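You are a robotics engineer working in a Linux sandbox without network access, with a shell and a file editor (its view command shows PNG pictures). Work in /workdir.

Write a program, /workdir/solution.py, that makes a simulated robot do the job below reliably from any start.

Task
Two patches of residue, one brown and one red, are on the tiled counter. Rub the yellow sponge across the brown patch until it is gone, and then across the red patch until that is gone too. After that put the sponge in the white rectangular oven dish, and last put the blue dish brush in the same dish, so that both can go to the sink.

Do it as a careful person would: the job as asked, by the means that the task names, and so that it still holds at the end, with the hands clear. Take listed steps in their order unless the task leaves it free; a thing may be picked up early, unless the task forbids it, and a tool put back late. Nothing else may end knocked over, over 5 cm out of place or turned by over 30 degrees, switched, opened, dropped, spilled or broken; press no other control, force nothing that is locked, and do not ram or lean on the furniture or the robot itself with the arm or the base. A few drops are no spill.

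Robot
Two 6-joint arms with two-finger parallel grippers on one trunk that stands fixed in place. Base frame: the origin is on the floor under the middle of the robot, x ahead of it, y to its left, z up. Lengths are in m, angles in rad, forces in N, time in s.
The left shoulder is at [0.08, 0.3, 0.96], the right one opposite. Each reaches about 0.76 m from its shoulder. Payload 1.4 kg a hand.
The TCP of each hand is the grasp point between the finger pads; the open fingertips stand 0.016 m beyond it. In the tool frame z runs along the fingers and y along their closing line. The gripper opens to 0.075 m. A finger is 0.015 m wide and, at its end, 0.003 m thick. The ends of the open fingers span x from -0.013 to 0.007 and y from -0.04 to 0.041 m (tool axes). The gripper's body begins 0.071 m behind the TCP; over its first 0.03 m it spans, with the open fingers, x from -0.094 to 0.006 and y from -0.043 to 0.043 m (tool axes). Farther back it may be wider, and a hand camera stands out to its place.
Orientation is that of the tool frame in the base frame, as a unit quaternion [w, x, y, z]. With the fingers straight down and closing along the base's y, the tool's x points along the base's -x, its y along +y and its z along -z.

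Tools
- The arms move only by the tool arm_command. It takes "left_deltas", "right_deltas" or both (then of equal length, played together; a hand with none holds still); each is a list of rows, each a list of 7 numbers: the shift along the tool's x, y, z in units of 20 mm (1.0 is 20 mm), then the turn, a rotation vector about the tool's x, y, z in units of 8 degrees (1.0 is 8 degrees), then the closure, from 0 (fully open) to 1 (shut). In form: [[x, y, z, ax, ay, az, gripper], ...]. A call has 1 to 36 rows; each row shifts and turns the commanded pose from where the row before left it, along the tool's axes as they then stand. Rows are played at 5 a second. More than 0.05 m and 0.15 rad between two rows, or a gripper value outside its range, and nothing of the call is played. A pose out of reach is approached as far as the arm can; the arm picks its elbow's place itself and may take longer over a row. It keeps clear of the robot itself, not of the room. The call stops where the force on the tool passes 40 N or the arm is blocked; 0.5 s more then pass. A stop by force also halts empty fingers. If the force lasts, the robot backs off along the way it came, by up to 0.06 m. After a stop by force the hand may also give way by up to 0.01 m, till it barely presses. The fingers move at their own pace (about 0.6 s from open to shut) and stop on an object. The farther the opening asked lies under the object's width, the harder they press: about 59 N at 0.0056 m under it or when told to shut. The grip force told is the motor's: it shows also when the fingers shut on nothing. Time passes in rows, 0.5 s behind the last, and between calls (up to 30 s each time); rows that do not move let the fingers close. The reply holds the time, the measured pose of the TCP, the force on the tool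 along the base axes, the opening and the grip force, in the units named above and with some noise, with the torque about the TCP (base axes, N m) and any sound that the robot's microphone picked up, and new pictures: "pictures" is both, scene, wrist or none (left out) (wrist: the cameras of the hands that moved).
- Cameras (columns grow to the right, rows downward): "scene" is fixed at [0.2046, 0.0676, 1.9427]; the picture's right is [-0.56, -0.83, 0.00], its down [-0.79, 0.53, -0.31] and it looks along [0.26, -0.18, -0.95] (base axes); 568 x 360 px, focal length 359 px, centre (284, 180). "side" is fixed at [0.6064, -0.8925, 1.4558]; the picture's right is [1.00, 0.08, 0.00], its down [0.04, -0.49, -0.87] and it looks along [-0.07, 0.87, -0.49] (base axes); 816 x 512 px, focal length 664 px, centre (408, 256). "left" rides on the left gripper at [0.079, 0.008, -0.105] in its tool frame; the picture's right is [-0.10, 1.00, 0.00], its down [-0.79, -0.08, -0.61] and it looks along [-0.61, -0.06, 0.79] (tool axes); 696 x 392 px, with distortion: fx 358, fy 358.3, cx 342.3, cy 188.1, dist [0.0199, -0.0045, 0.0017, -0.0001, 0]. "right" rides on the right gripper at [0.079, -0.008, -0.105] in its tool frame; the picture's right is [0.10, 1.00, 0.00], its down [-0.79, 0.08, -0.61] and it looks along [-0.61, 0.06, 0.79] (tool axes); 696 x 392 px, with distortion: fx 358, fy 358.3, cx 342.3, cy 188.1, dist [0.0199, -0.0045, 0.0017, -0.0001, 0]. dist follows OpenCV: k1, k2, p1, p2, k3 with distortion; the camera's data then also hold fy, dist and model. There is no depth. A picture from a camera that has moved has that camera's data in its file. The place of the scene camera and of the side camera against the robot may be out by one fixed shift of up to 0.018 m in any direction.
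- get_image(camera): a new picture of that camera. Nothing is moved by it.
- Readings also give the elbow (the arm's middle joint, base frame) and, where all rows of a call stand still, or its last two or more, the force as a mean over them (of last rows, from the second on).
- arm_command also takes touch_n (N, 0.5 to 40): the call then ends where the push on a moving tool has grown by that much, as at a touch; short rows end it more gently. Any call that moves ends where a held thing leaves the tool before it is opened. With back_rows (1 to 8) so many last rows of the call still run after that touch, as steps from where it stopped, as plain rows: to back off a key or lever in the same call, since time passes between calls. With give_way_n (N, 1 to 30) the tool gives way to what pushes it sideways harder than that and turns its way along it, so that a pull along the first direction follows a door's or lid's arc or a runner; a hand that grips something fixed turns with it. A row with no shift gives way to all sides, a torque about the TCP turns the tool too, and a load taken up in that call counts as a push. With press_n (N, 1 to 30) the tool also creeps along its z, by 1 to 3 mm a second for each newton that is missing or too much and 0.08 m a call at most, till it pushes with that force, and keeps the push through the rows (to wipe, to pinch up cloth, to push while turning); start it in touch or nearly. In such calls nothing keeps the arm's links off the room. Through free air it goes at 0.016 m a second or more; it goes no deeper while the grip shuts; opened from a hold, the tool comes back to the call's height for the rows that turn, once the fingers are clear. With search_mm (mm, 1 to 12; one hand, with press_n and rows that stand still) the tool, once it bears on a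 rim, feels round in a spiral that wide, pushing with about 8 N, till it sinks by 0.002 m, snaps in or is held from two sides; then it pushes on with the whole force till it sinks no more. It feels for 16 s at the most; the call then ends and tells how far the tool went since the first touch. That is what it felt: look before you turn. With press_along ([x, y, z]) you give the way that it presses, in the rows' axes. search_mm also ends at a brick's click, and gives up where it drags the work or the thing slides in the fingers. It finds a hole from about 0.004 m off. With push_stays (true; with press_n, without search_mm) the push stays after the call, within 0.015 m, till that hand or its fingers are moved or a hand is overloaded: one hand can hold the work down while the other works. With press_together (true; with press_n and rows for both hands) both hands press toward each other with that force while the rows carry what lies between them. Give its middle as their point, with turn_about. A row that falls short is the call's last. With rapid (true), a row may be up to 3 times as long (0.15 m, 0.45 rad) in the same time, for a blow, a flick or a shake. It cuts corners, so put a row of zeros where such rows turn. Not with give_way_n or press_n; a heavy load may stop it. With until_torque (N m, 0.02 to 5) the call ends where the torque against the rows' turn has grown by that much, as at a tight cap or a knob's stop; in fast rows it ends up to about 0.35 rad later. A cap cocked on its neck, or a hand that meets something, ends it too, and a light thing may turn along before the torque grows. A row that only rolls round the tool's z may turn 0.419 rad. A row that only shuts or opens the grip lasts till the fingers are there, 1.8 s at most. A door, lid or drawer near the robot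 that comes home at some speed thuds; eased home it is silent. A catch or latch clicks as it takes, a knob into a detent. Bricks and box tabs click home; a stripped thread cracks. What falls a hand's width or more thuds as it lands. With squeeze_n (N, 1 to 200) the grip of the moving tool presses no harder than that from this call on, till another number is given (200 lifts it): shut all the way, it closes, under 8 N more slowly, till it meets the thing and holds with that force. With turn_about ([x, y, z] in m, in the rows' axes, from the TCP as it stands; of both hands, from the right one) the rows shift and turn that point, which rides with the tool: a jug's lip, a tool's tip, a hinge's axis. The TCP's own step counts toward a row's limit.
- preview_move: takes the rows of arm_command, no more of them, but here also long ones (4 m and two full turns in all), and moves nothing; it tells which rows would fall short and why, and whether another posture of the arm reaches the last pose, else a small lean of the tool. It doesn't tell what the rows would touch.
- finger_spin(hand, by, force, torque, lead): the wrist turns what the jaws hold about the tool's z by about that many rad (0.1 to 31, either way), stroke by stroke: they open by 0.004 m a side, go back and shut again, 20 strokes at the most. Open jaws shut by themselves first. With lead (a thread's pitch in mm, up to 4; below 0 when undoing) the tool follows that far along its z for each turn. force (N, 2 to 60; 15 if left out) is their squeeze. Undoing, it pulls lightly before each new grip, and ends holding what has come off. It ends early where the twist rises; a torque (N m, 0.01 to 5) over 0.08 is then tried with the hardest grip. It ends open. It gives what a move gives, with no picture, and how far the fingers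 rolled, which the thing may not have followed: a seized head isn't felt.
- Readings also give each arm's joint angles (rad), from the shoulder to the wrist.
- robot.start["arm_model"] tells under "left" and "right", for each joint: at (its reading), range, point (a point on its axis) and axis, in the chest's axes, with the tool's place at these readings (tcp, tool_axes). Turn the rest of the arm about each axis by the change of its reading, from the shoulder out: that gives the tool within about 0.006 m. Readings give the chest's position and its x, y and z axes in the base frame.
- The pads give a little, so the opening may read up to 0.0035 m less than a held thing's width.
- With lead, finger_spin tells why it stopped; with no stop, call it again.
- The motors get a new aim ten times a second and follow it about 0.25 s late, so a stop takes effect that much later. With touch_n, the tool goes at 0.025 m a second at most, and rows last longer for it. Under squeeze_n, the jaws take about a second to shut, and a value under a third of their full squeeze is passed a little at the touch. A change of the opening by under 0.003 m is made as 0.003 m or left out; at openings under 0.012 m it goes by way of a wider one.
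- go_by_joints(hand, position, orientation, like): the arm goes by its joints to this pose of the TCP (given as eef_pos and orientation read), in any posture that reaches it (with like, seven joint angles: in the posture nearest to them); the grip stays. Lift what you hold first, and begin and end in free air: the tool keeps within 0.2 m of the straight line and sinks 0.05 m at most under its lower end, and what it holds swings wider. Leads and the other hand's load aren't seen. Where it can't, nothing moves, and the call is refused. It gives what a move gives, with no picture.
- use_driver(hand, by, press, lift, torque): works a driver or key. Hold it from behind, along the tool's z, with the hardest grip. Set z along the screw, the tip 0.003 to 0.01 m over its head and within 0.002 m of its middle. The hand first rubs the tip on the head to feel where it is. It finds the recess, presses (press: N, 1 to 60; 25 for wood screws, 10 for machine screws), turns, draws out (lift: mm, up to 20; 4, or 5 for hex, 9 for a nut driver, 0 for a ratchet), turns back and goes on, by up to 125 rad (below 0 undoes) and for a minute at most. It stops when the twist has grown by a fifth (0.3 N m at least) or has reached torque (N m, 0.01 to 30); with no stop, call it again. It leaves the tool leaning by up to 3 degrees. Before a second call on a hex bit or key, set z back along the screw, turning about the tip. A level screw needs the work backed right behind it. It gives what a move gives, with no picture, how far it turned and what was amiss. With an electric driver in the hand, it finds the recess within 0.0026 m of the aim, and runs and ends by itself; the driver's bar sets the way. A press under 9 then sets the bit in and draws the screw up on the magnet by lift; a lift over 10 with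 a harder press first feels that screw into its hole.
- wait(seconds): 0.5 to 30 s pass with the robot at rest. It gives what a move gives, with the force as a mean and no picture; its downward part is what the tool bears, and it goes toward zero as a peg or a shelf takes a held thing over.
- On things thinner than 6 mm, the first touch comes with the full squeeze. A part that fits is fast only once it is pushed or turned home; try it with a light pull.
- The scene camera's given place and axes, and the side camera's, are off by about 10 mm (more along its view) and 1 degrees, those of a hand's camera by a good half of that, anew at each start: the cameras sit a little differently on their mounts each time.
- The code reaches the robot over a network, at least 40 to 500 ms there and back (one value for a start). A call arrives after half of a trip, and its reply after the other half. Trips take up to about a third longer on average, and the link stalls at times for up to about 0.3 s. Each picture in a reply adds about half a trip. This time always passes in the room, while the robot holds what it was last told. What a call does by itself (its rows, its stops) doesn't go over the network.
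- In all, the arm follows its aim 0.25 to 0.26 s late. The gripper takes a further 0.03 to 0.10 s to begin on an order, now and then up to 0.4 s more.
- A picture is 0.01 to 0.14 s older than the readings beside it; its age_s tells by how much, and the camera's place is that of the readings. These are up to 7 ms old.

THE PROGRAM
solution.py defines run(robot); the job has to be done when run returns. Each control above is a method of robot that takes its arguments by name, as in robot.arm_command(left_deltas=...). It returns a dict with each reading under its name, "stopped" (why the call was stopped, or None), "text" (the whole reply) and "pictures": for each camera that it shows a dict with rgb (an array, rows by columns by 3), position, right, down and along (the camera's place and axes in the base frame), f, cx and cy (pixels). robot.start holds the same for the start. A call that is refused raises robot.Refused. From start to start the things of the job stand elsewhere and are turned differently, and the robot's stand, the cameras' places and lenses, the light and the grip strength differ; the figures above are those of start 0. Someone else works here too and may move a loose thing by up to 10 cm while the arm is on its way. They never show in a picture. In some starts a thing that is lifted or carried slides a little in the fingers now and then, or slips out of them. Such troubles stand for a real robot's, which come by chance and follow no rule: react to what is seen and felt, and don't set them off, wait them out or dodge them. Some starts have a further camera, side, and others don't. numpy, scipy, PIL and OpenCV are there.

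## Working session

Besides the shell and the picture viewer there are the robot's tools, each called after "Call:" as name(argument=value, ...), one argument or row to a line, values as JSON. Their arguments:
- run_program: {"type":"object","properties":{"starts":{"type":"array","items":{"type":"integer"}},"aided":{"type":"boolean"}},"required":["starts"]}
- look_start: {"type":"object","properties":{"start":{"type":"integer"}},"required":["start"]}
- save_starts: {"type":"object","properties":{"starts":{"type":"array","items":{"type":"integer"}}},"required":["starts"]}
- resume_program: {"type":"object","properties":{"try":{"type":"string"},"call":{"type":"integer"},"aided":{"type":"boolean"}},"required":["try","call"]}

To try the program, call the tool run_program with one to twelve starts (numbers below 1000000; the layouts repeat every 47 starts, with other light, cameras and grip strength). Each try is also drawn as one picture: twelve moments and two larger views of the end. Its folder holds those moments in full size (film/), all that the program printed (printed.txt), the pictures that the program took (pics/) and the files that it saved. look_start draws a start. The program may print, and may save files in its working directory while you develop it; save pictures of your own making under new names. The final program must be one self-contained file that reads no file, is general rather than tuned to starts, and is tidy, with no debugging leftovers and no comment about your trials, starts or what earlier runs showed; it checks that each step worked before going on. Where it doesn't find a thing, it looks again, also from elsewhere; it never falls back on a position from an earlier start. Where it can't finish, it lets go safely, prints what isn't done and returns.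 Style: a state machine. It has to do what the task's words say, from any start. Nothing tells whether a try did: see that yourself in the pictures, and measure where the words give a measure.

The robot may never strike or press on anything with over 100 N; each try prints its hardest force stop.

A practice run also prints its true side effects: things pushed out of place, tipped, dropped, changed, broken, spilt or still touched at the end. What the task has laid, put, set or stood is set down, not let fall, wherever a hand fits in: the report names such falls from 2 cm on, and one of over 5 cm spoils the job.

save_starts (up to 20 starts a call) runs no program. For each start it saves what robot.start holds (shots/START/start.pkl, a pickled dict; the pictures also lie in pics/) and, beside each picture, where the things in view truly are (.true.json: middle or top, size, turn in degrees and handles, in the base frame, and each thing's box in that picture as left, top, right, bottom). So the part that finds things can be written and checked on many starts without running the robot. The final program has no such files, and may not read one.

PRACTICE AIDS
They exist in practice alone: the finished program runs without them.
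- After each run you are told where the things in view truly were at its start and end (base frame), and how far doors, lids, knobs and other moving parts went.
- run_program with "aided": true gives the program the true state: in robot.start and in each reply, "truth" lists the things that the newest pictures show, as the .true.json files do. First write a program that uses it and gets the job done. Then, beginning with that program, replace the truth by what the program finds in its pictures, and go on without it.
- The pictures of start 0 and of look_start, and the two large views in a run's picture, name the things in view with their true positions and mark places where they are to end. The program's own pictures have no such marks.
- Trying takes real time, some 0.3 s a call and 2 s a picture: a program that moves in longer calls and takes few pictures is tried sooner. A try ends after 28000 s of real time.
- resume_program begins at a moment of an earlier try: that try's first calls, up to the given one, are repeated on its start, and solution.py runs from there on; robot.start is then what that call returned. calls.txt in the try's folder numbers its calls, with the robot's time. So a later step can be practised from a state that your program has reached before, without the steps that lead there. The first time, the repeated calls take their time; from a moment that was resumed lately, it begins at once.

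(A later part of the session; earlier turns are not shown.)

Call:
run_program(
  starts=[135,137,138,139,141,142],
  aided=true,
)

```text
start 135: the program ran to its end; ended at 178 s after 107 calls; force stops 0; side effects: sponge was dropped, not set down; sponge was let fall 7 cm into its place; picture: runs/020_start135/film.png
truly, at the start (base frame, m): sponge middle [0.545, 0.143, 0.928]; oven dish middle [0.545, -0.14, 0.942], turned -4.0 degrees; dish brush middle [0.572, -0.346, 0.932], turned 18.0 degrees; left front burner knob middle [0.364, -0.645, 0.832], turned to 128.0 degrees (shut 0.0, open 170.0); left rear burner knob middle [0.364, -0.755, 0.832], turned to 128.0 degrees (shut 0.0, open 170.0); glass pot lid middle [0.48, 0.65, 0.949], turned -90.0 degrees; top drawer middle [0.578, -0.335, 0.78], slid to 0.0 (shut 0.0, open 0.475)
truly, at the end (base frame, m): sponge middle [0.472, -0.099, 0.934]; oven dish middle [0.545, -0.14, 0.942], turned -4.0 degrees; dish brush middle [0.569, -0.146, 0.931], turned 26.0 degrees; left front burner knob middle [0.364, -0.645, 0.832], turned to 128.0 degrees (shut 0.0, open 170.0); glass pot lid middle [0.48, 0.65, 0.949], turned -90.0 degrees; left rear burner knob middle [0.364, -0.755, 0.832], turned to 128.0 degrees (shut 0.0, open 170.0); top drawer middle [0.578, -0.335, 0.78], slid to 0.0 (shut 0.0, open 0.475)
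truly, parts that move: left front burner knob turns from 0 (shut) to 170 (open) degrees: 128 at the start, 128 to 128 on the way, 128 at the end; left rear burner knob turns from 0 (shut) to 170 (open) degrees: 128 at the start, 128 to 128 on the way, 128 at the end; top drawer slides from 0 (shut) to 475 (open) mm: 0 at the start, 0 to 0 on the way, 0 at the end; second drawer slides from 0 (shut) to 475 (open) mm: 0 at the start, 0 to 0 on the way, 0 at the end; kitchen scale tare button slides from 0 (shut) to 2 (open) mm: -0 at the start, -0 to -0 on the way, -0 at the end; dial turns from 0 (shut) to 355 (open) degrees: 0 at the start, 0 to 0 on the way, 0 at the end; third drawer slides from 0 (shut) to 475 (open) mm: 0 at the start, 0 to 0 on the way, 0 at the end
<nowipe drop:sponge:0.8 drop:brush:0.5> REVI [l 1.2 l45 r0 o-7] TAKE d3 d2 g7 STOW <drop sponge 0.80 z109> STOW: the sponge isn't in the hand RECO REVI [r 1.3 l15 r4 o-3] TAKE d3 d4 g6 STOW REVI [r 0.2 l24 r0 o7 s-0] TAKE d2 d1 g43 seat 0.000 11638 STOW <drop brush 0.50 z128> STOW: the brush isn't in the hand RECO REVI [r 0.1 l21 r0 o7 s-0] TAKE dNone TAKE: the brush doesn't show where it lay RECO REVI [r 0.1 l21 r0 o7 s-0] TAKE dNone dNone g38 seat 0.001 10424 STOW REVI Done: t=178

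start 137: the program ran to its end; ended at 184 s after 101 calls; force stops 0; side effects: dish brush was dropped, not set down; dish brush was let fall 10 cm into its place; picture: runs/020_start137/film.png
truly, at the start (base frame, m): sponge middle [0.53, 0.072, 0.928]; oven dish middle [0.55, -0.17, 0.942], turned 0.0 degrees; dish brush middle [0.547, -0.381, 0.932], turned -155.0 degrees; left front burner knob middle [0.364, -0.695, 0.832], turned to 128.0 degrees (shut 0.0, open 170.0); glass pot lid middle [0.48, 0.6, 0.949], turned -90.0 degrees; left rear burner knob middle [0.364, -0.805, 0.832], turned to 128.0 degrees (shut 0.0, open 170.0); top drawer middle [0.578, -0.385, 0.78], slid to 0.0 (shut 0.0, open 0.475); cereal bowl middle [0.73, 0.385, 0.946], turned -90.0 degrees
truly, at the end (base frame, m): sponge middle [0.475, -0.144, 0.934]; oven dish middle [0.55, -0.17, 0.942], turned 0.0 degrees; dish brush middle [0.546, -0.194, 0.938], turned -160.0 degrees; glass pot lid middle [0.48, 0.6, 0.949], turned -90.0 degrees; left front burner knob middle [0.364, -0.695, 0.832], turned to 128.0 degrees (shut 0.0, open 170.0); top drawer middle [0.578, -0.385, 0.78], slid to 0.0 (shut 0.0, open 0.475); left rear burner knob middle [0.364, -0.805, 0.832], turned to 128.0 degrees (shut 0.0, open 170.0)
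truly, parts that move: left front burner knob turns from 0 (shut) to 170 (open) degrees: 128 at the start, 128 to 128 on the way, 128 at the end; left rear burner knob turns from 0 (shut) to 170 (open) degrees: 128 at the start, 128 to 128 on the way, 128 at the end; top drawer slides from 0 (shut) to 475 (open) mm: 0 at the start, 0 to 0 on the way, 0 at the end; kitchen scale tare button slides from 0 (shut) to 2 (open) mm: -0 at the start, -0 to -0 on the way, -0 at the end; second drawer slides from 0 (shut) to 475 (open) mm: 0 at the start, 0 to 0 on the way, 0 at the end; right pan cupboard door turns from 0 (shut) to 108 (open) degrees: 0 at the start, 0 to 0 on the way, 0 at the end; dial turns from 0 (shut) to 355 (open) degrees: 0 at the start, 0 to 0 on the way, 0 at the end; third drawer slides from 0 (shut) to 475 (open) mm: 0 at the start, 0 to 0 on the way, 0 at the end
<nowipe drop:sponge:0.5 drop:brush:0.8> REVI [l 3.2 l24 r-0 o-4] TAKE d5 d3 g7 STOW SET_   [call 32: heard: thud] <drop sponge 0.50 z112> SET_ASIDE: the sponge isn't in the hand RECO REVI [r 0.9 l42 r0 o-7] TAKE d1 d3 g7 STOW REVI [r 0.4 l24 r-0 o3 s-0] TAKE d2 d1 g42 seat 0.001 25557 STOW <drop brush 0.80 z124> STOW: the brush isn't in the hand RECO REVI [r 0.3 l24 r-0 o-12 s-0] TAKE d3 dS g42 seat 0.002 19147 STOW REVI Done: t=184

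start 138: the program ran to its end; ended at 70 s after 29 calls; force stops 0; side effects: sponge was dropped, not set down; sponge was let fall 7 cm into its place; picture: runs/020_start138/film.png
truly, at the start (base frame, m): sponge middle [0.523, -0.404, 0.928]; oven dish middle [0.339, -0.58, 0.942], turned -45.0 degrees; dish brush middle [0.184, -0.669, 0.932], turned 128.0 degrees; top drawer middle [0.207, -0.752, 0.78], slid to 0.0 (shut 0.0, open 0.475)
truly, at the end (base frame, m): sponge middle [0.381, -0.538, 0.951]; oven dish middle [0.339, -0.58, 0.942], turned -45.0 degrees; dish brush middle [0.184, -0.669, 0.932], turned 128.0 degrees; left front burner knob middle [-0.163, -0.82, 0.832], turned to 128.0 degrees (shut 0.0, open 170.0); top drawer middle [0.207, -0.752, 0.78], slid to 0.0 (shut 0.0, open 0.475)
truly, parts that move: top drawer slides from 0 (shut) to 475 (open) mm: 0 at the start, 0 to 0 on the way, 0 at the end; second drawer slides from 0 (shut) to 475 (open) mm: 0 at the start, 0 to 0 on the way, 0 at the end; left front burner knob turns from 0 (shut) to 170 (open) degrees: 128 at the start, 128 to 128 on the way, 128 at the end; kitchen scale tare button slides from 0 (shut) to 2 (open) mm: -0 at the start, -0 to -0 on the way, -0 at the end
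<nowipe drop:sponge:0.65 drop:brush:0.65> REVI [r 0.3 l21 r0 o-4] TAKE d2 d2 g6 STOW <drop sponge 0.65 z115> STOW: the sponge isn't in the hand RECO REVI Stopped, as no hand can grip what comes next. Not done: put the sponge in the dish; put the brush in the dish. t=69

start 139: the program ran to its end; ended at 183 s after 97 calls; force stops 0; side effects: dish brush was dropped, not set down; sponge was let fall 5 cm into its place; dish brush was let fall 9 cm into its place; picture: runs/020_start139/film.png
truly, at the start (base frame, m): sponge middle [0.64, 0.147, 0.928]; oven dish middle [0.67, -0.078, 0.942], turned 178.0 degrees; dish brush middle [0.627, -0.274, 0.932], turned 173.0 degrees; left front burner knob middle [0.464, -0.595, 0.832], turned to 128.0 degrees (shut 0.0, open 170.0); top drawer middle [0.678, -0.285, 0.78], slid to 0.0 (shut 0.0, open 0.475); right pan cupboard door middle [0.479, 0.185, 0.51], turned to 0.0 degrees (shut 0.0, open 108.0); left rear burner knob middle [0.464, -0.705, 0.832], turned to 128.0 degrees (shut 0.0, open 170.0); second drawer middle [0.678, -0.285, 0.636], slid to 0.0 (shut 0.0, open 0.475)
truly, at the end (base frame, m): sponge middle [0.599, -0.041, 0.951]; oven dish middle [0.67, -0.078, 0.942], turned 178.0 degrees; dish brush middle [0.653, -0.093, 0.934], turned 170.0 degrees; left front burner knob middle [0.464, -0.595, 0.832], turned to 128.0 degrees (shut 0.0, open 170.0); left rear burner knob middle [0.464, -0.705, 0.832], turned to 128.0 degrees (shut 0.0, open 170.0); glass pot lid middle [0.58, 0.7, 0.949], turned -90.0 degrees
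truly, parts that move: left front burner knob turns from 0 (shut) to 170 (open) degrees: 128 at the start, 128 to 128 on the way, 128 at the end; top drawer slides from 0 (shut) to 475 (open) mm: 0 at the start, 0 to 0 on the way, 0 at the end; right pan cupboard door turns from 0 (shut) to 108 (open) degrees: 0 at the start, 0 to 0 on the way, 0 at the end; left rear burner knob turns from 0 (shut) to 170 (open) degrees: 128 at the start, 128 to 128 on the way, 128 at the end; second drawer slides from 0 (shut) to 475 (open) mm: 0 at the start, 0 to 0 on the way, 0 at the end; kitchen scale tare button slides from 0 (shut) to 2 (open) mm: -0 at the start, -0 to -0 on the way, -0 at the end
<nowipe drop:sponge:0.7 drop:brush:0.7> REVI [l 2.5 l48 r-4 o-7] TAKE d2 d3 g5 STOW <drop sponge 0.70 z129> STOW: the sponge isn't in the hand RECO REVI [r 1.5 l45 r4 o-7] TAKE dS dNone TAKE: the sponge doesn't show where it lay RECO REVI [r 1.7 l45 r4 o-7] TAKE dS dNone g9 STOW REVI [r 2.1 l39 r0 o41 s-0] TAKE d2 d2 g42 seat 0.001 1615 STOW <drop brush 0.70 z123> STOW: the brush isn't in the hand RECO REVI Stopped, as no hand can grip what comes next. Not done: put the brush in the dish. t=183

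start 141: the program ran to its end; ended at 529 s after 233 calls; force stops 0; side effects: none; picture: runs/020_start141/film.png
truly, at the start (base frame, m): sponge middle [0.531, 0.105, 0.928]; oven dish middle [0.607, -0.146, 0.942], turned -165.0 degrees; dish brush middle [0.604, -0.37, 0.932], turned -10.0 degrees; left front burner knob middle [0.364, -0.645, 0.832], turned to 128.0 degrees (shut 0.0, open 170.0); left rear burner knob middle [0.364, -0.755, 0.832], turned to 128.0 degrees (shut 0.0, open 170.0); glass pot lid middle [0.48, 0.65, 0.949], turned -90.0 degrees; top drawer middle [0.578, -0.335, 0.78], slid to 0.0 (shut 0.0, open 0.475); raw poblano pepper middle [0.739, 0.242, 0.941], turned 11.0 degrees
truly, at the end (base frame, m): sponge middle [0.525, -0.133, 0.951]; oven dish middle [0.607, -0.146, 0.942], turned -165.0 degrees; dish brush middle [0.618, -0.17, 0.931], turned 41.0 degrees; left front burner knob middle [0.364, -0.645, 0.832], turned to 128.0 degrees (shut 0.0, open 170.0); glass pot lid middle [0.48, 0.65, 0.949], turned -90.0 degrees; left rear burner knob middle [0.364, -0.755, 0.832], turned to 128.0 degrees (shut 0.0, open 170.0); top drawer middle [0.578, -0.335, 0.78], slid to 0.0 (shut 0.0, open 0.475)
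truly, parts that move: left front burner knob turns from 0 (shut) to 170 (open) degrees: 128 at the start, 128 to 128 on the way, 128 at the end; left rear burner knob turns from 0 (shut) to 170 (open) degrees: 128 at the start, 128 to 128 on the way, 128 at the end; top drawer slides from 0 (shut) to 475 (open) mm: 0 at the start, 0 to 0 on the way, 0 at the end; kitchen scale tare button slides from 0 (shut) to 2 (open) mm: -0 at the start, -0 to -0 on the way, -0 at the end; second drawer slides from 0 (shut) to 475 (open) mm: 0 at the start, 0 to 0 on the way, 0 at the end; dial turns from 0 (shut) to 355 (open) degrees: 0 at the start, 0 to 0 on the way, 0 at the end
<nowipe drop:sponge:0.6 drop:brush:0.6> REVI [l 1.8 l22 r-0 o1] DRAW d3 REVI [r 0.7 l36 r0 o-6] TAKE d3 d3 g6 STOW <drop sponge 0.60 z106> STOW: the sponge isn't in the hand RECO REVI [l 0.9 l34 r0 o0] DRAW d6 REVI [l 0.9 l34 r0 o0] DRAW d6 REVI [l 0.9 l34 r0 o0] DRAW d8 REVI [l 0.9 l34 r0 o-0] DRAW d6 REVI [l 0.9 l34 r0 o-0] DRAW d7 REVI [l 0.9 l34 r0 o-0] DRAW d6 REVI [l 0.9 l34 r0 o0] DRAW d7 REVI [l 0.9 l34 r0 o-0] DRAW d6 REVI [l 0.9 l34 r0 o-0] DRAW d7 REVI [l 0.9 l34 r0 o-0] DRAW d5 REVI [l 0.9 l34 r0 o-0] DRAW d5 REVI [l 0.9 l34 r0 o-0] DRAW d7 REVI [r 4.1 l27 r-4 o-5] TAKE d7 d1 g9 STOW REVI [r 1.0 l42 r0 o28 s-0] TAKE d3 d2 g38 seat 0.000 0 STOW <drop brush 0.60 z127> STOW: the brush isn't in the hand RECO REVI [r 1.0 l42 r0 o28 s-0] TAKE dNone TAKE: the brush doesn't show where it lay RECO REVI [r 1.0 l42 r0 o28 s-0] TAKE dNone dNone g59 seat 0.000 0 STOW REVI Done: t=529

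start 142: the program ran to its end; ended at 184 s after 105 calls; force stops 0; side effects: sponge was dropped, not set down; dish brush was dropped, not set down; sponge was let fall 9 cm into its place; dish brush was let fall 9 cm into its place; picture: runs/020_start142/film.png
truly, at the start (base frame, m): sponge middle [0.587, 0.095, 0.928]; oven dish middle [0.6, -0.12, 0.942], turned 0.0 degrees; dish brush middle [0.645, -0.297, 0.932], turned 174.0 degrees; top drawer middle [0.628, -0.335, 0.78], slid to 0.0 (shut 0.0, open 0.475); second drawer middle [0.628, -0.335, 0.636], slid to 0.0 (shut 0.0, open 0.475); glass pot lid middle [0.53, 0.65, 0.949], turned -90.0 degrees; right pan cupboard door middle [0.429, 0.135, 0.51], turned to 0.0 degrees (shut 0.0, open 108.0)
truly, at the end (base frame, m): sponge middle [0.526, -0.097, 0.934]; oven dish middle [0.6, -0.12, 0.942], turned 0.0 degrees; dish brush middle [0.596, -0.162, 0.938], turned -169.0 degrees; left front burner knob middle [0.414, -0.645, 0.832], turned to 128.0 degrees (shut 0.0, open 170.0); glass pot lid middle [0.53, 0.65, 0.949], turned -90.0 degrees; top drawer middle [0.628, -0.335, 0.78], slid to 0.0 (shut 0.0, open 0.475); left rear burner knob middle [0.414, -0.755, 0.832], turned to 128.0 degrees (shut 0.0, open 170.0)
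truly, parts that move: top drawer slides from 0 (shut) to 475 (open) mm: 0 at the start, 0 to 0 on the way, 0 at the end; second drawer slides from 0 (shut) to 475 (open) mm: 0 at the start, 0 to 0 on the way, 0 at the end; right pan cupboard door turns from 0 (shut) to 108 (open) degrees: 0 at the start, 0 to 0 on the way, 0 at the end; kitchen scale tare button slides from 0 (shut) to 2 (open) mm: -0 at the start, -0 to -0 on the way, -0 at the end; dial turns from 0 (shut) to 355 (open) degrees: 0 at the start, 0 to 0 on the way, 0 at the end; left front burner knob turns from 0 (shut) to 170 (open) degrees: 128 at the start, 128 to 128 on the way, 128 at the end; left rear burner knob turns from 0 (shut) to 170 (open) degrees: 128 at the start, 128 to 128 on the way, 128 at the end
<nowipe drop:sponge:0.95 drop:brush:0.95> REVI [l 3.8 l42 r-4 o-17] TAKE d2 d0 g6 STOW <drop sponge 0.95 z120> STOW: the sponge isn't in the hand RECO REVI [r 0.4 l24 r-0 o-4] TAKE d2 d4 g6 STOW REVI [r 1.2 l27 r0 o44 s-0] TAKE d1 d0 g50 seat 0.002 28972 STOW <drop brush 0.95 z115> STOW: the brush isn't in the hand RECO REVI [r 0.9 l24 r-0 o31 s-0] TAKE d5 d3 g48 seat 0.013 33595 STOW REVI Done: t=183
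```

```bash
cd /workdir && wc -l src/*.py main.py && cat src/e_job.py
```

```text
    48 src/0_head.py
   281 src/a_view.py
   243 src/b_find.py
   254 src/c_arm.py
   352 src/d_plan.py
   536 src/e_job.py
  1714 main.py
  3428 total
# --------------------------------------------------------------------------
# Moving and looking
# --------------------------------------------------------------------------

class Setback(Exception):
    """A step went wrong in a way that another try may mend."""


class Stuck(Exception):
    """The job can't go on."""


# Where a hand looks at the tiles: further reach, swing, the hand's yaw and its lean.
LOOKOUTS = [(0.0, 0.0, 0.0, 0.21), (0.04, -0.25, -0.87, 0.35), (0.04, 0.1, 0.87, 0.38), (0.09, -0.1, -0.17, 0.52),
            (0.06, -0.45, -0.3, 0.35), (0.06, 0.2, 0.3, 0.3), (0.12, -0.3, 0.3, 0.45)]
CARRY_GAP = 0.024
FINDERS = {"sponge": find_sponge, "brush": find_brush}


class Worker:
    """The robot at the counter, with what it knows and what it holds."""

    def __init__(self, robot):
        self.robot, self.ground = robot, Ground()
        self.base, self.cameras, self.arms, self.all_arms = None, {}, [], []
        self.held = None

    # Motion.

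    def check_hold(self):
        """Raise a setback if the load is gone. A grip that has given way is felt a second time."""
        if self.held is not None and not self.held.arm.grips:
            held = self.held
            held.arm.take(self.robot.wait(seconds=0.6))
            if not held.arm.grips:
                self.held = None
                held.arm.grip(held.opening)
                raise Setback(f"the {held.thing.name} isn't in the hand")

    def go(self, arm, path):
        """Follow some postures, and go on after a stop that has a harmless cause."""
        for _ in range(4):
            through = arm.follow(path)
            self.check_hold()
            if through:
                return
            if arm.blocked:
                raise Setback("the hand has met something")
            path = path[np.linalg.norm(path - arm.angles, axis=1).argmin():]

    def move(self, arm, angles, step=0.03):
        self.go(arm, arm.arc(arm.angles, angles, step))

    def settle(self, arm, angles, tolerance):
        """Go to a posture gently and correct what is missed."""
        asked, wanted = angles, arm.poses(angles).p
        for _ in range(3):
            self.move(arm, asked, 0.01)
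            if np.linalg.norm(arm.pose.p - wanted) < tolerance:
                return
            asked = asked + 0.7 * np.clip(angles - arm.angles, -0.015, 0.015)

    def bulk(self, arm):
        """The hand and what it holds as balls in the tool frame, and the name of what it holds."""
        beads = [finger_beads(arm.opening), BODY_BEADS]
        if self.held is None or self.held.arm is not arm:
            return np.vstack(beads), None
        load = self.held.thing.beads
        beads.append(np.column_stack([self.held.hold.local(load[:, :3]), load[:, 3]]))
        return np.vstack(beads), self.held.thing.name

    def lifted(self, arm, angles, height):
        """The posture, raised if need be until the hand and its load are at least that high."""
        beads, _ = self.bulk(arm)
        for _ in range(3):
            lowest = (arm.poses(angles).apply(beads[:, :3])[:, 2] - beads[:, 3]).min()
            angles = arm.raised(angles, max(0.0, height - lowest))
        return angles

    def is_clear(self, arm, postures, least):
        """True if hand and load keep off the things in some postures, and about that high over the floor."""
        gap, over = self.ground.clearance(arm.poses(postures), *self.bulk(arm))
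        return gap.min() > CARRY_GAP and over.min() > least - 0.012

    def cleared(self, arm, angles):
        """The posture, raised if need be until the hand and its load are clear of the things."""
        postures = [arm.raised(angles, height) for height in np.arange(0, 0.15, 0.01)]
        return next((posture for posture in postures if self.is_clear(arm, posture[None], 0.0)), postures[-1])

    def travel(self, arm, goal, least=0.1):
        """Go up, across and down to a posture, no lower than some height and clear of the things."""
        for height in np.arange(least, 0.2, 0.01):
            first, last = self.lifted(arm, arm.angles, height), self.lifted(arm, goal, height)
            across = arm.arc(first, last)
            if self.is_clear(arm, across, least):
                break
        self.go(arm, np.vstack([arm.arc(arm.angles, first), first, across, last, arm.arc(last, goal, 0.02)]))
        arm.anchor()

    def rise(self, arm):
        """Bring a hand that hangs before the counter straight up."""
        pose = arm.pose
        if pose.p[2] < 0.09:
            top = Pose([pose.p[0] - 0.01, pose.p[1], 0.11], hand_axes(yaw_of(pose) + np.pi, 0.14))
            self.go(arm, arm.joints(line(pose, top, 0.03)))

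    def park(self, arm):
        """Draw an arm back from the counter and out of the cameras' way."""
        swing = arm.outward * max(0.35, np.arccos(np.clip((-0.13 - arm.foot[0]) / 0.24, -1, 1)))
        place = Pose(arm.foot + 0.24 * heading(swing) + 0.12 * UP, hand_axes(swing, 0.26))
        if np.linalg.norm(arm.pose.p - place.p) > 0.03:
            self.travel(arm, arm.joints(place))

    def stand_aside(self, middle, radius):
        """Carry the load along the front row of tiles to where the arm hides least of a zone."""
        arm, hold = self.held.arm, self.held.hold
        view, zone = self.overview(), level_grid(middle, radius, radius / 5)
        now = arm.pose @ hold.inverse()
        x, y, twist = combinations([0.08, 0.13], middle[1] + np.arange(-0.3, 0.31, 0.05), [-0.5, 0.0, 0.5])
        postures = arm.joints(lying(x, y, yaw_of(now) + twist, 0.05) @ hold)

        def drawback(angles):
            hidden = np.any([view.outline(points, 4) for points in self.outlines(arm, angles)], 0)
            return 20 * view.sample(hidden.astype(np.float32), zone).mean() + 0.5 * abs(angles - arm.angles).sum()

        goal = min(postures[arm.room(postures) > 0.1], key=drawback, default=arm.angles)
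        self.travel(arm, self.cleared(arm, goal), 0.04)

    def lower(self, plan):
        """Lower the load onto its place. False if it meets something well above that."""
        arm = plan.arm
        above = arm.raised(plan.angles, 0.025)
        self.settle(arm, above, 0.004)
        if arm.pose.p[2] > arm.poses(above).p[2] + 0.012:
            return False
        self.move(arm, arm.raised(plan.angles, -0.003), 0.008)
        return True

    def release(self, plan):
        """Open the hand and draw it up."""
        self.held, self.ground.things[plan.thing.name] = None, plan.thing
        plan.arm.grip(plan.opening)
        self.move(plan.arm, self.lifted(plan.arm, plan.arm.angles, 0.08), 0.015)

    def put_down(self, plan):
        self.travel(plan.arm, plan.arm.raised(plan.angles, 0.03), 0.03)
        self.lower(plan)
        self.release(plan)

    def withdraw(self):
        """Put a held thing back where it was taken, and park the arms."""
        if self.held is not None:
            self.put_down(self.held)
        for arm in self.arms:
            self.park(arm)

    # Looking.

    def picture(self, camera):
        return View(self.robot.get_image(camera=camera)["pictures"][camera])

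    def place_cameras(self):
        """Find where the robot and its fixed cameras stand against the counter."""
        names = [name for name in ("scene", "side") if name in self.robot.start["pictures"]]
        for name in 3 * names:
            view = self.picture(name)
            self.base = find_counter(view)
            if self.base is not None:
                self.cameras[name] = view.pose
                return
        raise Stuck("the counter doesn't show")

    def overview(self, camera="scene"):
        """A new view from a fixed camera, without what the arms hide."""
        view = self.picture(camera)
        if camera not in self.cameras:
            view.pose = self.base @ view.given
            middle = np.array([0.2, view.on_level(view.centre, 0.0)[1], 0.0])
            fit_to_grout(view, level_grid(middle, 0.5, 0.002), middle, np.diag([0.02] * 6) ** 2, 8)
            self.cameras[camera] = view.pose
        view.pose = self.cameras[camera]
        for arm in self.all_arms:
            for points in self.outlines(arm, arm.angles):
                view.usable &= ~view.outline(points, 2)
        return view

    def outlines(self, arm, angles):
        """Point sets whose hulls hold an arm in some posture, with its load."""
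        if self.held is None or self.held.arm is not arm:
            return arm.limbs(angles)
        return arm.limbs(angles) + [self.held.thing._replace(pose=arm.poses(angles) @ self.held.hold.inverse()).hull]

    def look_out(self, arm, reach, swing, yaw, lean):
        out = np.clip(-arm.foot[0], 0.29, 0.36) + reach
        place = arm.foot + out * heading(arm.outward * swing) + 0.12 * UP
        self.travel(arm, arm.joints(Pose(place, hand_axes(arm.outward * yaw, lean))))
        return arm.snap()

    def learn_errors(self, arm):
        """Show the tiles to a hand's camera until the arm's errors are known. False if they aren't."""
        arm.grip(FULL_OPENING)
        views = []
        for lookout in LOOKOUTS:
            views.append(self.look_out(arm, *lookout))
            if len(views) >= 4:
                arm.find_mount(views)
                if arm.calibrate(views):
                    return True
        arm.forget()
        return False

    def other_views(self):
        """Further views of the counter, from the fixed cameras and then from the hands."""
        for camera in ("scene", "side"):
            if camera in self.robot.start["pictures"]:
                yield self.overview(camera)
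        for arm in self.arms if self.held is None else []:
            for lookout in LOOKOUTS[3:]:
                view = self.look_out(arm, *lookout)
                arm.register(view, self.ground.hulls())
                yield view
            self.park(arm)

    def locate(self, name, finder, view):
        """What a finder makes of a view or, failing that, of other ones."""
        found, views = finder(view), self.other_views()
        while found is None:
            view = next(views, None)
            if view is None:
                raise Stuck(f"the {name} doesn't show")
            found = finder(view)
        return found

    def locate_things(self, view):
        ground = self.ground
        ground.dish = self.locate("dish", lambda v: find_dish(v, ground.dish) or find_dish(v), view)
        for name, finder in FINDERS.items():
            if self.held is None or self.held.thing.name != name:
                ground.things[name] = self.locate(name, lambda v: finder(v, ground), view)

    def look_closely(self, arm, thing):
        """A thing under the hand, placed better if need be; None if no camera shows it where it lay.

        The hand's camera looks along the thing at a slant, so its word counts only across it.
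        """
        view, finder = arm.snap(), FINDERS[thing.name]
        arm.register(view, self.ground.hulls())
        seen = finder(view, self.ground, thing)
        if seen is not None:
            along = thing.pose.local(seen.pose.p)[0]
            seen = seen._replace(pose=seen.pose.shifted(-along * thing.pose.R[:, 0]))
            if abs(along) < 0.022 and seen.distance(thing) < 0.013:
                return seen
        seen = finder(self.overview(), self.ground, thing)
        return thing if seen is not None and seen.distance(thing) < 0.013 else None

    def brush_in_sight(self, arm):
        """The pixels that the held brush fills in the hand's camera, as far as the fingertips."""
        view = arm.snap()
        inside = view.outline(self.outlines(arm, arm.angles)[-1], 10)
        logs = np.log(cv2.GaussianBlur(view.rgb.astype(np.float32), (0, 0), 1.5) + 4)
        tip_row = int(view.project(arm.pose.apply([FINGERTIP]))[0, 1])
        return (inside & (logs[..., 2] - logs[..., 0] > 0.3))[:tip_row]


# --------------------------------------------------------------------------
# The job
# --------------------------------------------------------------------------

class State(Enum):
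    SURVEY = auto()
    CALIBRATE = auto()
    REVIEW = auto()
    CHOOSE = auto()
    DRAW = auto()
    TAKE = auto()
    LIFT = auto()
    WIPE = auto()
    INSPECT = auto()
    SET_ASIDE = auto()
    STOW = auto()
    RECOVER = auto()
    DONE = auto()


TASKS = {"brown": "wipe off the brown patch", "red": "wipe off the red patch",
         "sponge": "put the sponge in the dish", "brush": "put the brush in the dish"}
MOST_VISITS = 24


class Job(Worker):
    """The state machine. Each state has a method of its name that returns the next state."""

    def __init__(self, robot):
        super().__init__(robot)
        self.tasks, self.laid, self.uncalibrated = list(TASKS), set(), []
        self.plan, self.visits, self.rounds = NO_PLAN, Counter(), Counter()
        self.doubted, self.dish_confirmed = None, False

    def run(self):
        state = State.SURVEY
        while state is not State.DONE:
            self.visits[state] += 1
            if self.visits[state] > MOST_VISITS:
                raise Stuck("too many tries have failed")
            try:
                state = getattr(self, state.name.lower())()
            except (Setback, self.robot.Refused) as setback:
                print(f"{state.name}: {setback}")
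                state = State.RECOVER

    def with_load(self):
        """The state that does the next task with the thing in the hand."""
        return State.WIPE if self.tasks[0] in self.ground.patches else State.STOW

    def survey(self):
        """Place the cameras and the arms against the counter."""
        self.place_cameras()
        self.all_arms = [Arm(self.robot, side, self.base) for side in ("left", "right")]
        self.uncalibrated = [arm for arm in self.all_arms if arm.foot[0] > -0.55]
        return State.CALIBRATE

    def calibrate(self):
        """Learn the errors of the arms that reach the counter."""
        for arm in list(self.uncalibrated):
            self.rise(arm)
            if self.learn_errors(arm):
                self.arms.append(arm)
            self.uncalibrated.remove(arm)
            self.park(arm)
        return State.REVIEW

    def review(self):
        """With the arms out of the way, find everything and see what is left to do."""
        for arm in self.arms:
            self.park(arm)
        ground, view = self.ground, self.overview()
        self.locate_things(view)
        for colour in ("brown", "red"):
            if colour in self.tasks and colour not in ground.patches:
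                near = ground.things["sponge"].pose.p
                ground.patches[colour] = self.locate(colour + " patch", lambda v: find_patch(v, colour, near), view)
        ground.map_clutter(view)
        self.laid = {name for name in self.laid if ground.holds(ground.things[name])}
        self.tasks = [task for task in TASKS if task in ground.patches or task in FINDERS and task not in self.laid]
        return State.CHOOSE if self.tasks else State.DONE

    def choose(self):
        """Choose the hand and the grasp; a sponge that lies badly is first drawn to a better place."""
        ground = self.ground
        if self.tasks[0] == "brush":
            self.plan = choose_brush_grasp(self.arms, ground.things["brush"], ground)
        else:
            self.plan = choose_sponge_grasp(self.arms, ground.things["sponge"], self.tasks, ground)
            if self.plan.cost > 4 + self.visits[State.DRAW]:
                draw = choose_draw(self.arms, ground.things["sponge"], self.tasks, ground)
                if draw.cost + 0.5 < self.plan.cost:
                    self.plan = draw
                    return State.DRAW
        if not np.isfinite(self.plan.cost):
            raise Stuck("no hand can grip what comes next")
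        return State.TAKE

    def confirm(self, arm, thing):
        """The thing under the hand, looked at again. It must show where it lay, unless that was just reviewed."""
        seen, reviewed = self.look_closely(arm, thing), self.ground.things[thing.name]
        if seen is None:
            earlier, self.doubted = self.doubted, reviewed
            if earlier is None or reviewed.distance(earlier) > 0.006:
                raise Setback(f"the {thing.name} doesn't show where it lay")
        return seen or thing

    def reach_for(self, thing, hold):
        """Bring the open hand to just over its hold on a thing. Returns the thing as it is seen on the way."""
        arm = self.plan.arm
        for other in self.arms:
            if other is not arm:
                self.park(other)
        arm.grip(self.plan.opening)
        there, behind = arm.joints(thing.pose @ chain(hold, hold @ Pose(-0.04 * UP, np.eye(3))))
        handy = arm.room(behind) > 0.03 and abs(behind - there).max() < 0.35
        self.travel(arm, arm.raised(behind, 0.035) if handy else arm.raised(there, 0.075))
        thing = self.confirm(arm, thing)
        self.settle(arm, arm.raised(self.posture_for(thing, hold), 0.047), 0.003)
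        return thing

    def posture_for(self, thing, hold):
        """The planned arm's posture for a hold on a thing whose place has been corrected."""
        angles = self.plan.arm.joints(thing.pose @ hold)
        return angles if self.plan.arm.room(angles) > 0 else self.plan.angles

    def draw(self):
        """Press the fingertips on the sponge and slide it."""
        arm, path = self.plan.arm, self.plan.thing.pose
        self.reach_for(self.plan.thing._replace(pose=path[0]), self.plan.hold)
        postures = arm.joints(path @ self.plan.hold.shifted(-0.013 * UP))
        self.move(arm, postures[0], 0.008)
        self.go(arm, postures)
        self.move(arm, arm.raised(arm.angles, 0.05), 0.015)
        return State.REVIEW

    def take(self):
        """Grip the sponge, or the brush: that gently at first and with the fingertips down on the counter."""
        plan, arm = self.plan, self.plan.arm
        thing = self.reach_for(plan.thing, plan.hold)
        self.confirm(arm, thing)
        angles = self.posture_for(thing, plan.hold)
        tips = arm.poses(angles).apply(finger_points(plan.opening)[:, :4].reshape(-1, 3))
        above = arm.raised(angles, max(0.0, 0.002 - (tips[:, 2] - self.ground.floor(tips)).min()))
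        self.settle(arm, above, 0.004)
        if arm.pose.p[2] > arm.poses(above).p[2] + 0.012:
            raise Setback(f"the fingers don't get down beside the {thing.name}")
        if thing.name == "brush":
            arm.grip(0.03, squeeze_n=9)
            self.move(arm, arm.raised(angles, -0.002), 0.004)
            arm.grip(0.0)
            arm.grip(0.0, squeeze_n=45)
        else:
            arm.grip(0.75 * thing.size[1])
        hold = plan.hold.shifted((thing.pose.local(arm.pose.p) - plan.hold.p) * [1, 0, 1])
        self.held = plan._replace(angles=angles, hold=squared(hold) if thing.name == "brush" else hold, thing=thing)
        self.check_hold()
        return State.LIFT

    def lift(self):
        """Lift the load a little. A brush that slides toward the fingertips is laid down for a new grasp."""
        held, arm = self.held, self.held.arm
        watched = held.thing.name == "brush" and self.rounds["brush"] < 3
        before = watched and self.brush_in_sight(arm)
        self.move(arm, arm.raised(held.angles, 0.025), 0.01)
        if watched:
            after = self.brush_in_sight(arm)
            print("seat %.3f" % (before ^ after).mean(), after.sum())
            if (before ^ after).mean() > 0.02:
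                self.rounds["brush"] += 1
                self.move(arm, held.angles, 0.008)
                self.release(held)
                raise Setback("the brush has slid in the fingers")
        return self.with_load()

    def plan_or_set_aside(self):
        """The plan for the held thing's next task, or None if the sponge had better be grasped anew."""
        arm, hold, thing = self.held.arm, self.held.hold, self.held.thing
        if thing.name == "brush":
            plan = plan_brush_in_dish(arm, hold, thing, self.ground, brush_places(self.ground))
        else:
            plan = plan_next(arm, hold, thing, self.tasks[0], self.ground)
            if plan.cost > 2.5 + self.visits[State.SET_ASIDE]:
                here = thing._replace(pose=arm.pose @ hold.inverse())
                spots = sponge_spots(self.arms, here, self.tasks, self.ground)
                self.plan = plan_laying(arm, hold, thing, *spots, wide_open(thing), self.ground, [0, -8])
                if self.plan.cost + 1.5 < plan.cost:
                    return None
        if not np.isfinite(plan.cost):
            raise Stuck("the next place is out of reach")
        return plan

    def wipe(self):
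        """Rub the sponge over a patch in lanes, there and back."""
        colour, plan = self.tasks[0], self.plan_or_set_aside()
        if plan is None:
            return State.SET_ASIDE
        arm, depth = plan.arm, 0.008 + 0.001 * min(self.rounds[colour], 4)
        turns = plan.thing.pose.shifted(-depth * UP) @ plan.hold
        lanes = arm.joints(chain(turns[0], *(line(turns[i], turns[i + 1], 0.016) for i in range(len(turns.p) - 1))))
        self.travel(arm, arm.raised(lanes[0], 0.03), 0.025)
        self.move(arm, lanes[0], 0.01)
        self.go(arm, lanes)
        self.go(arm, lanes[::-1])
        self.rounds[colour] += 1
        return State.INSPECT

    def inspect(self):
        """Look whether the patch is gone. What is left of it joins the ground to be wiped."""
        colour, patches = self.tasks[0], self.ground.patches
        middle = (patches[colour].min(0) + patches[colour].max(0)) / 2
        radius = min(0.09, np.linalg.norm(patches[colour] - middle, axis=1).max() + 0.025)
        self.stand_aside(middle, radius)
        view = self.overview()
        view.usable &= ~view.outline(self.ground.hulls()[-1])
        stains, share = find_stains(view, middle, radius)
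        print("stains", len(stains), "share %.2f" % share)
        rounds = self.rounds[colour]
        if len(stains) <= 6 * max(0, rounds - 3) and (share > 0.8 or rounds > 2):
            del patches[colour]
            self.tasks.remove(colour)
        else:
            patches[colour] = np.vstack([patches[colour], stains])
        return self.with_load()

    def set_aside(self):
        """Lay the sponge on the counter, for a better grasp or for the other hand."""
        self.put_down(self.plan)
        return State.REVIEW

    def stow(self):
        """Lay the held thing in the dish, once that is seen to stand where it stood."""
        plan, dish = self.plan_or_set_aside(), self.ground.dish
        if plan is None:
            return State.SET_ASIDE
        self.travel(plan.arm, self.lifted(plan.arm, plan.angles, DISH_HEIGHT + 0.015), 0.05)
        if self.dish_confirmed:
            self.lower(plan)
        elif find_dish(self.overview(), dish) is not dish or not self.lower(plan):
            self.stand_aside(dish.p, 0.17)
            self.locate_things(self.overview())
            self.dish_confirmed = self.ground.dish is dish
            return State.STOW
        self.release(plan)
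        self.laid.add(plan.thing.name)
        self.dish_confirmed = False
        return State.REVIEW

    def recover(self):
        """Lift the hands off whatever they have met, and go on with or without the load."""
        for arm in self.arms:
            if arm.pose.p[2] < 0.1:
                arm.follow(arm.arc(arm.angles, self.lifted(arm, arm.angles, 0.07), 0.015))
            arm.anchor()
        self.check_hold()
        if self.uncalibrated:
            return State.CALIBRATE
        return State.REVIEW if self.held is None else self.with_load()


def run(robot):
    job = Job(robot)
    try:
        job.run()
        print("Done: both patches are gone, and the sponge and the brush are in the dish.")
    except Stuck as reason:
        print(f"Stopped, as {reason}. Not done: {'; '.join(TASKS[task] for task in job.tasks)}.")
        try:
            job.withdraw()
        except (Setback, robot.Refused) as setback:
            print(f"While withdrawing: {setback}")
```

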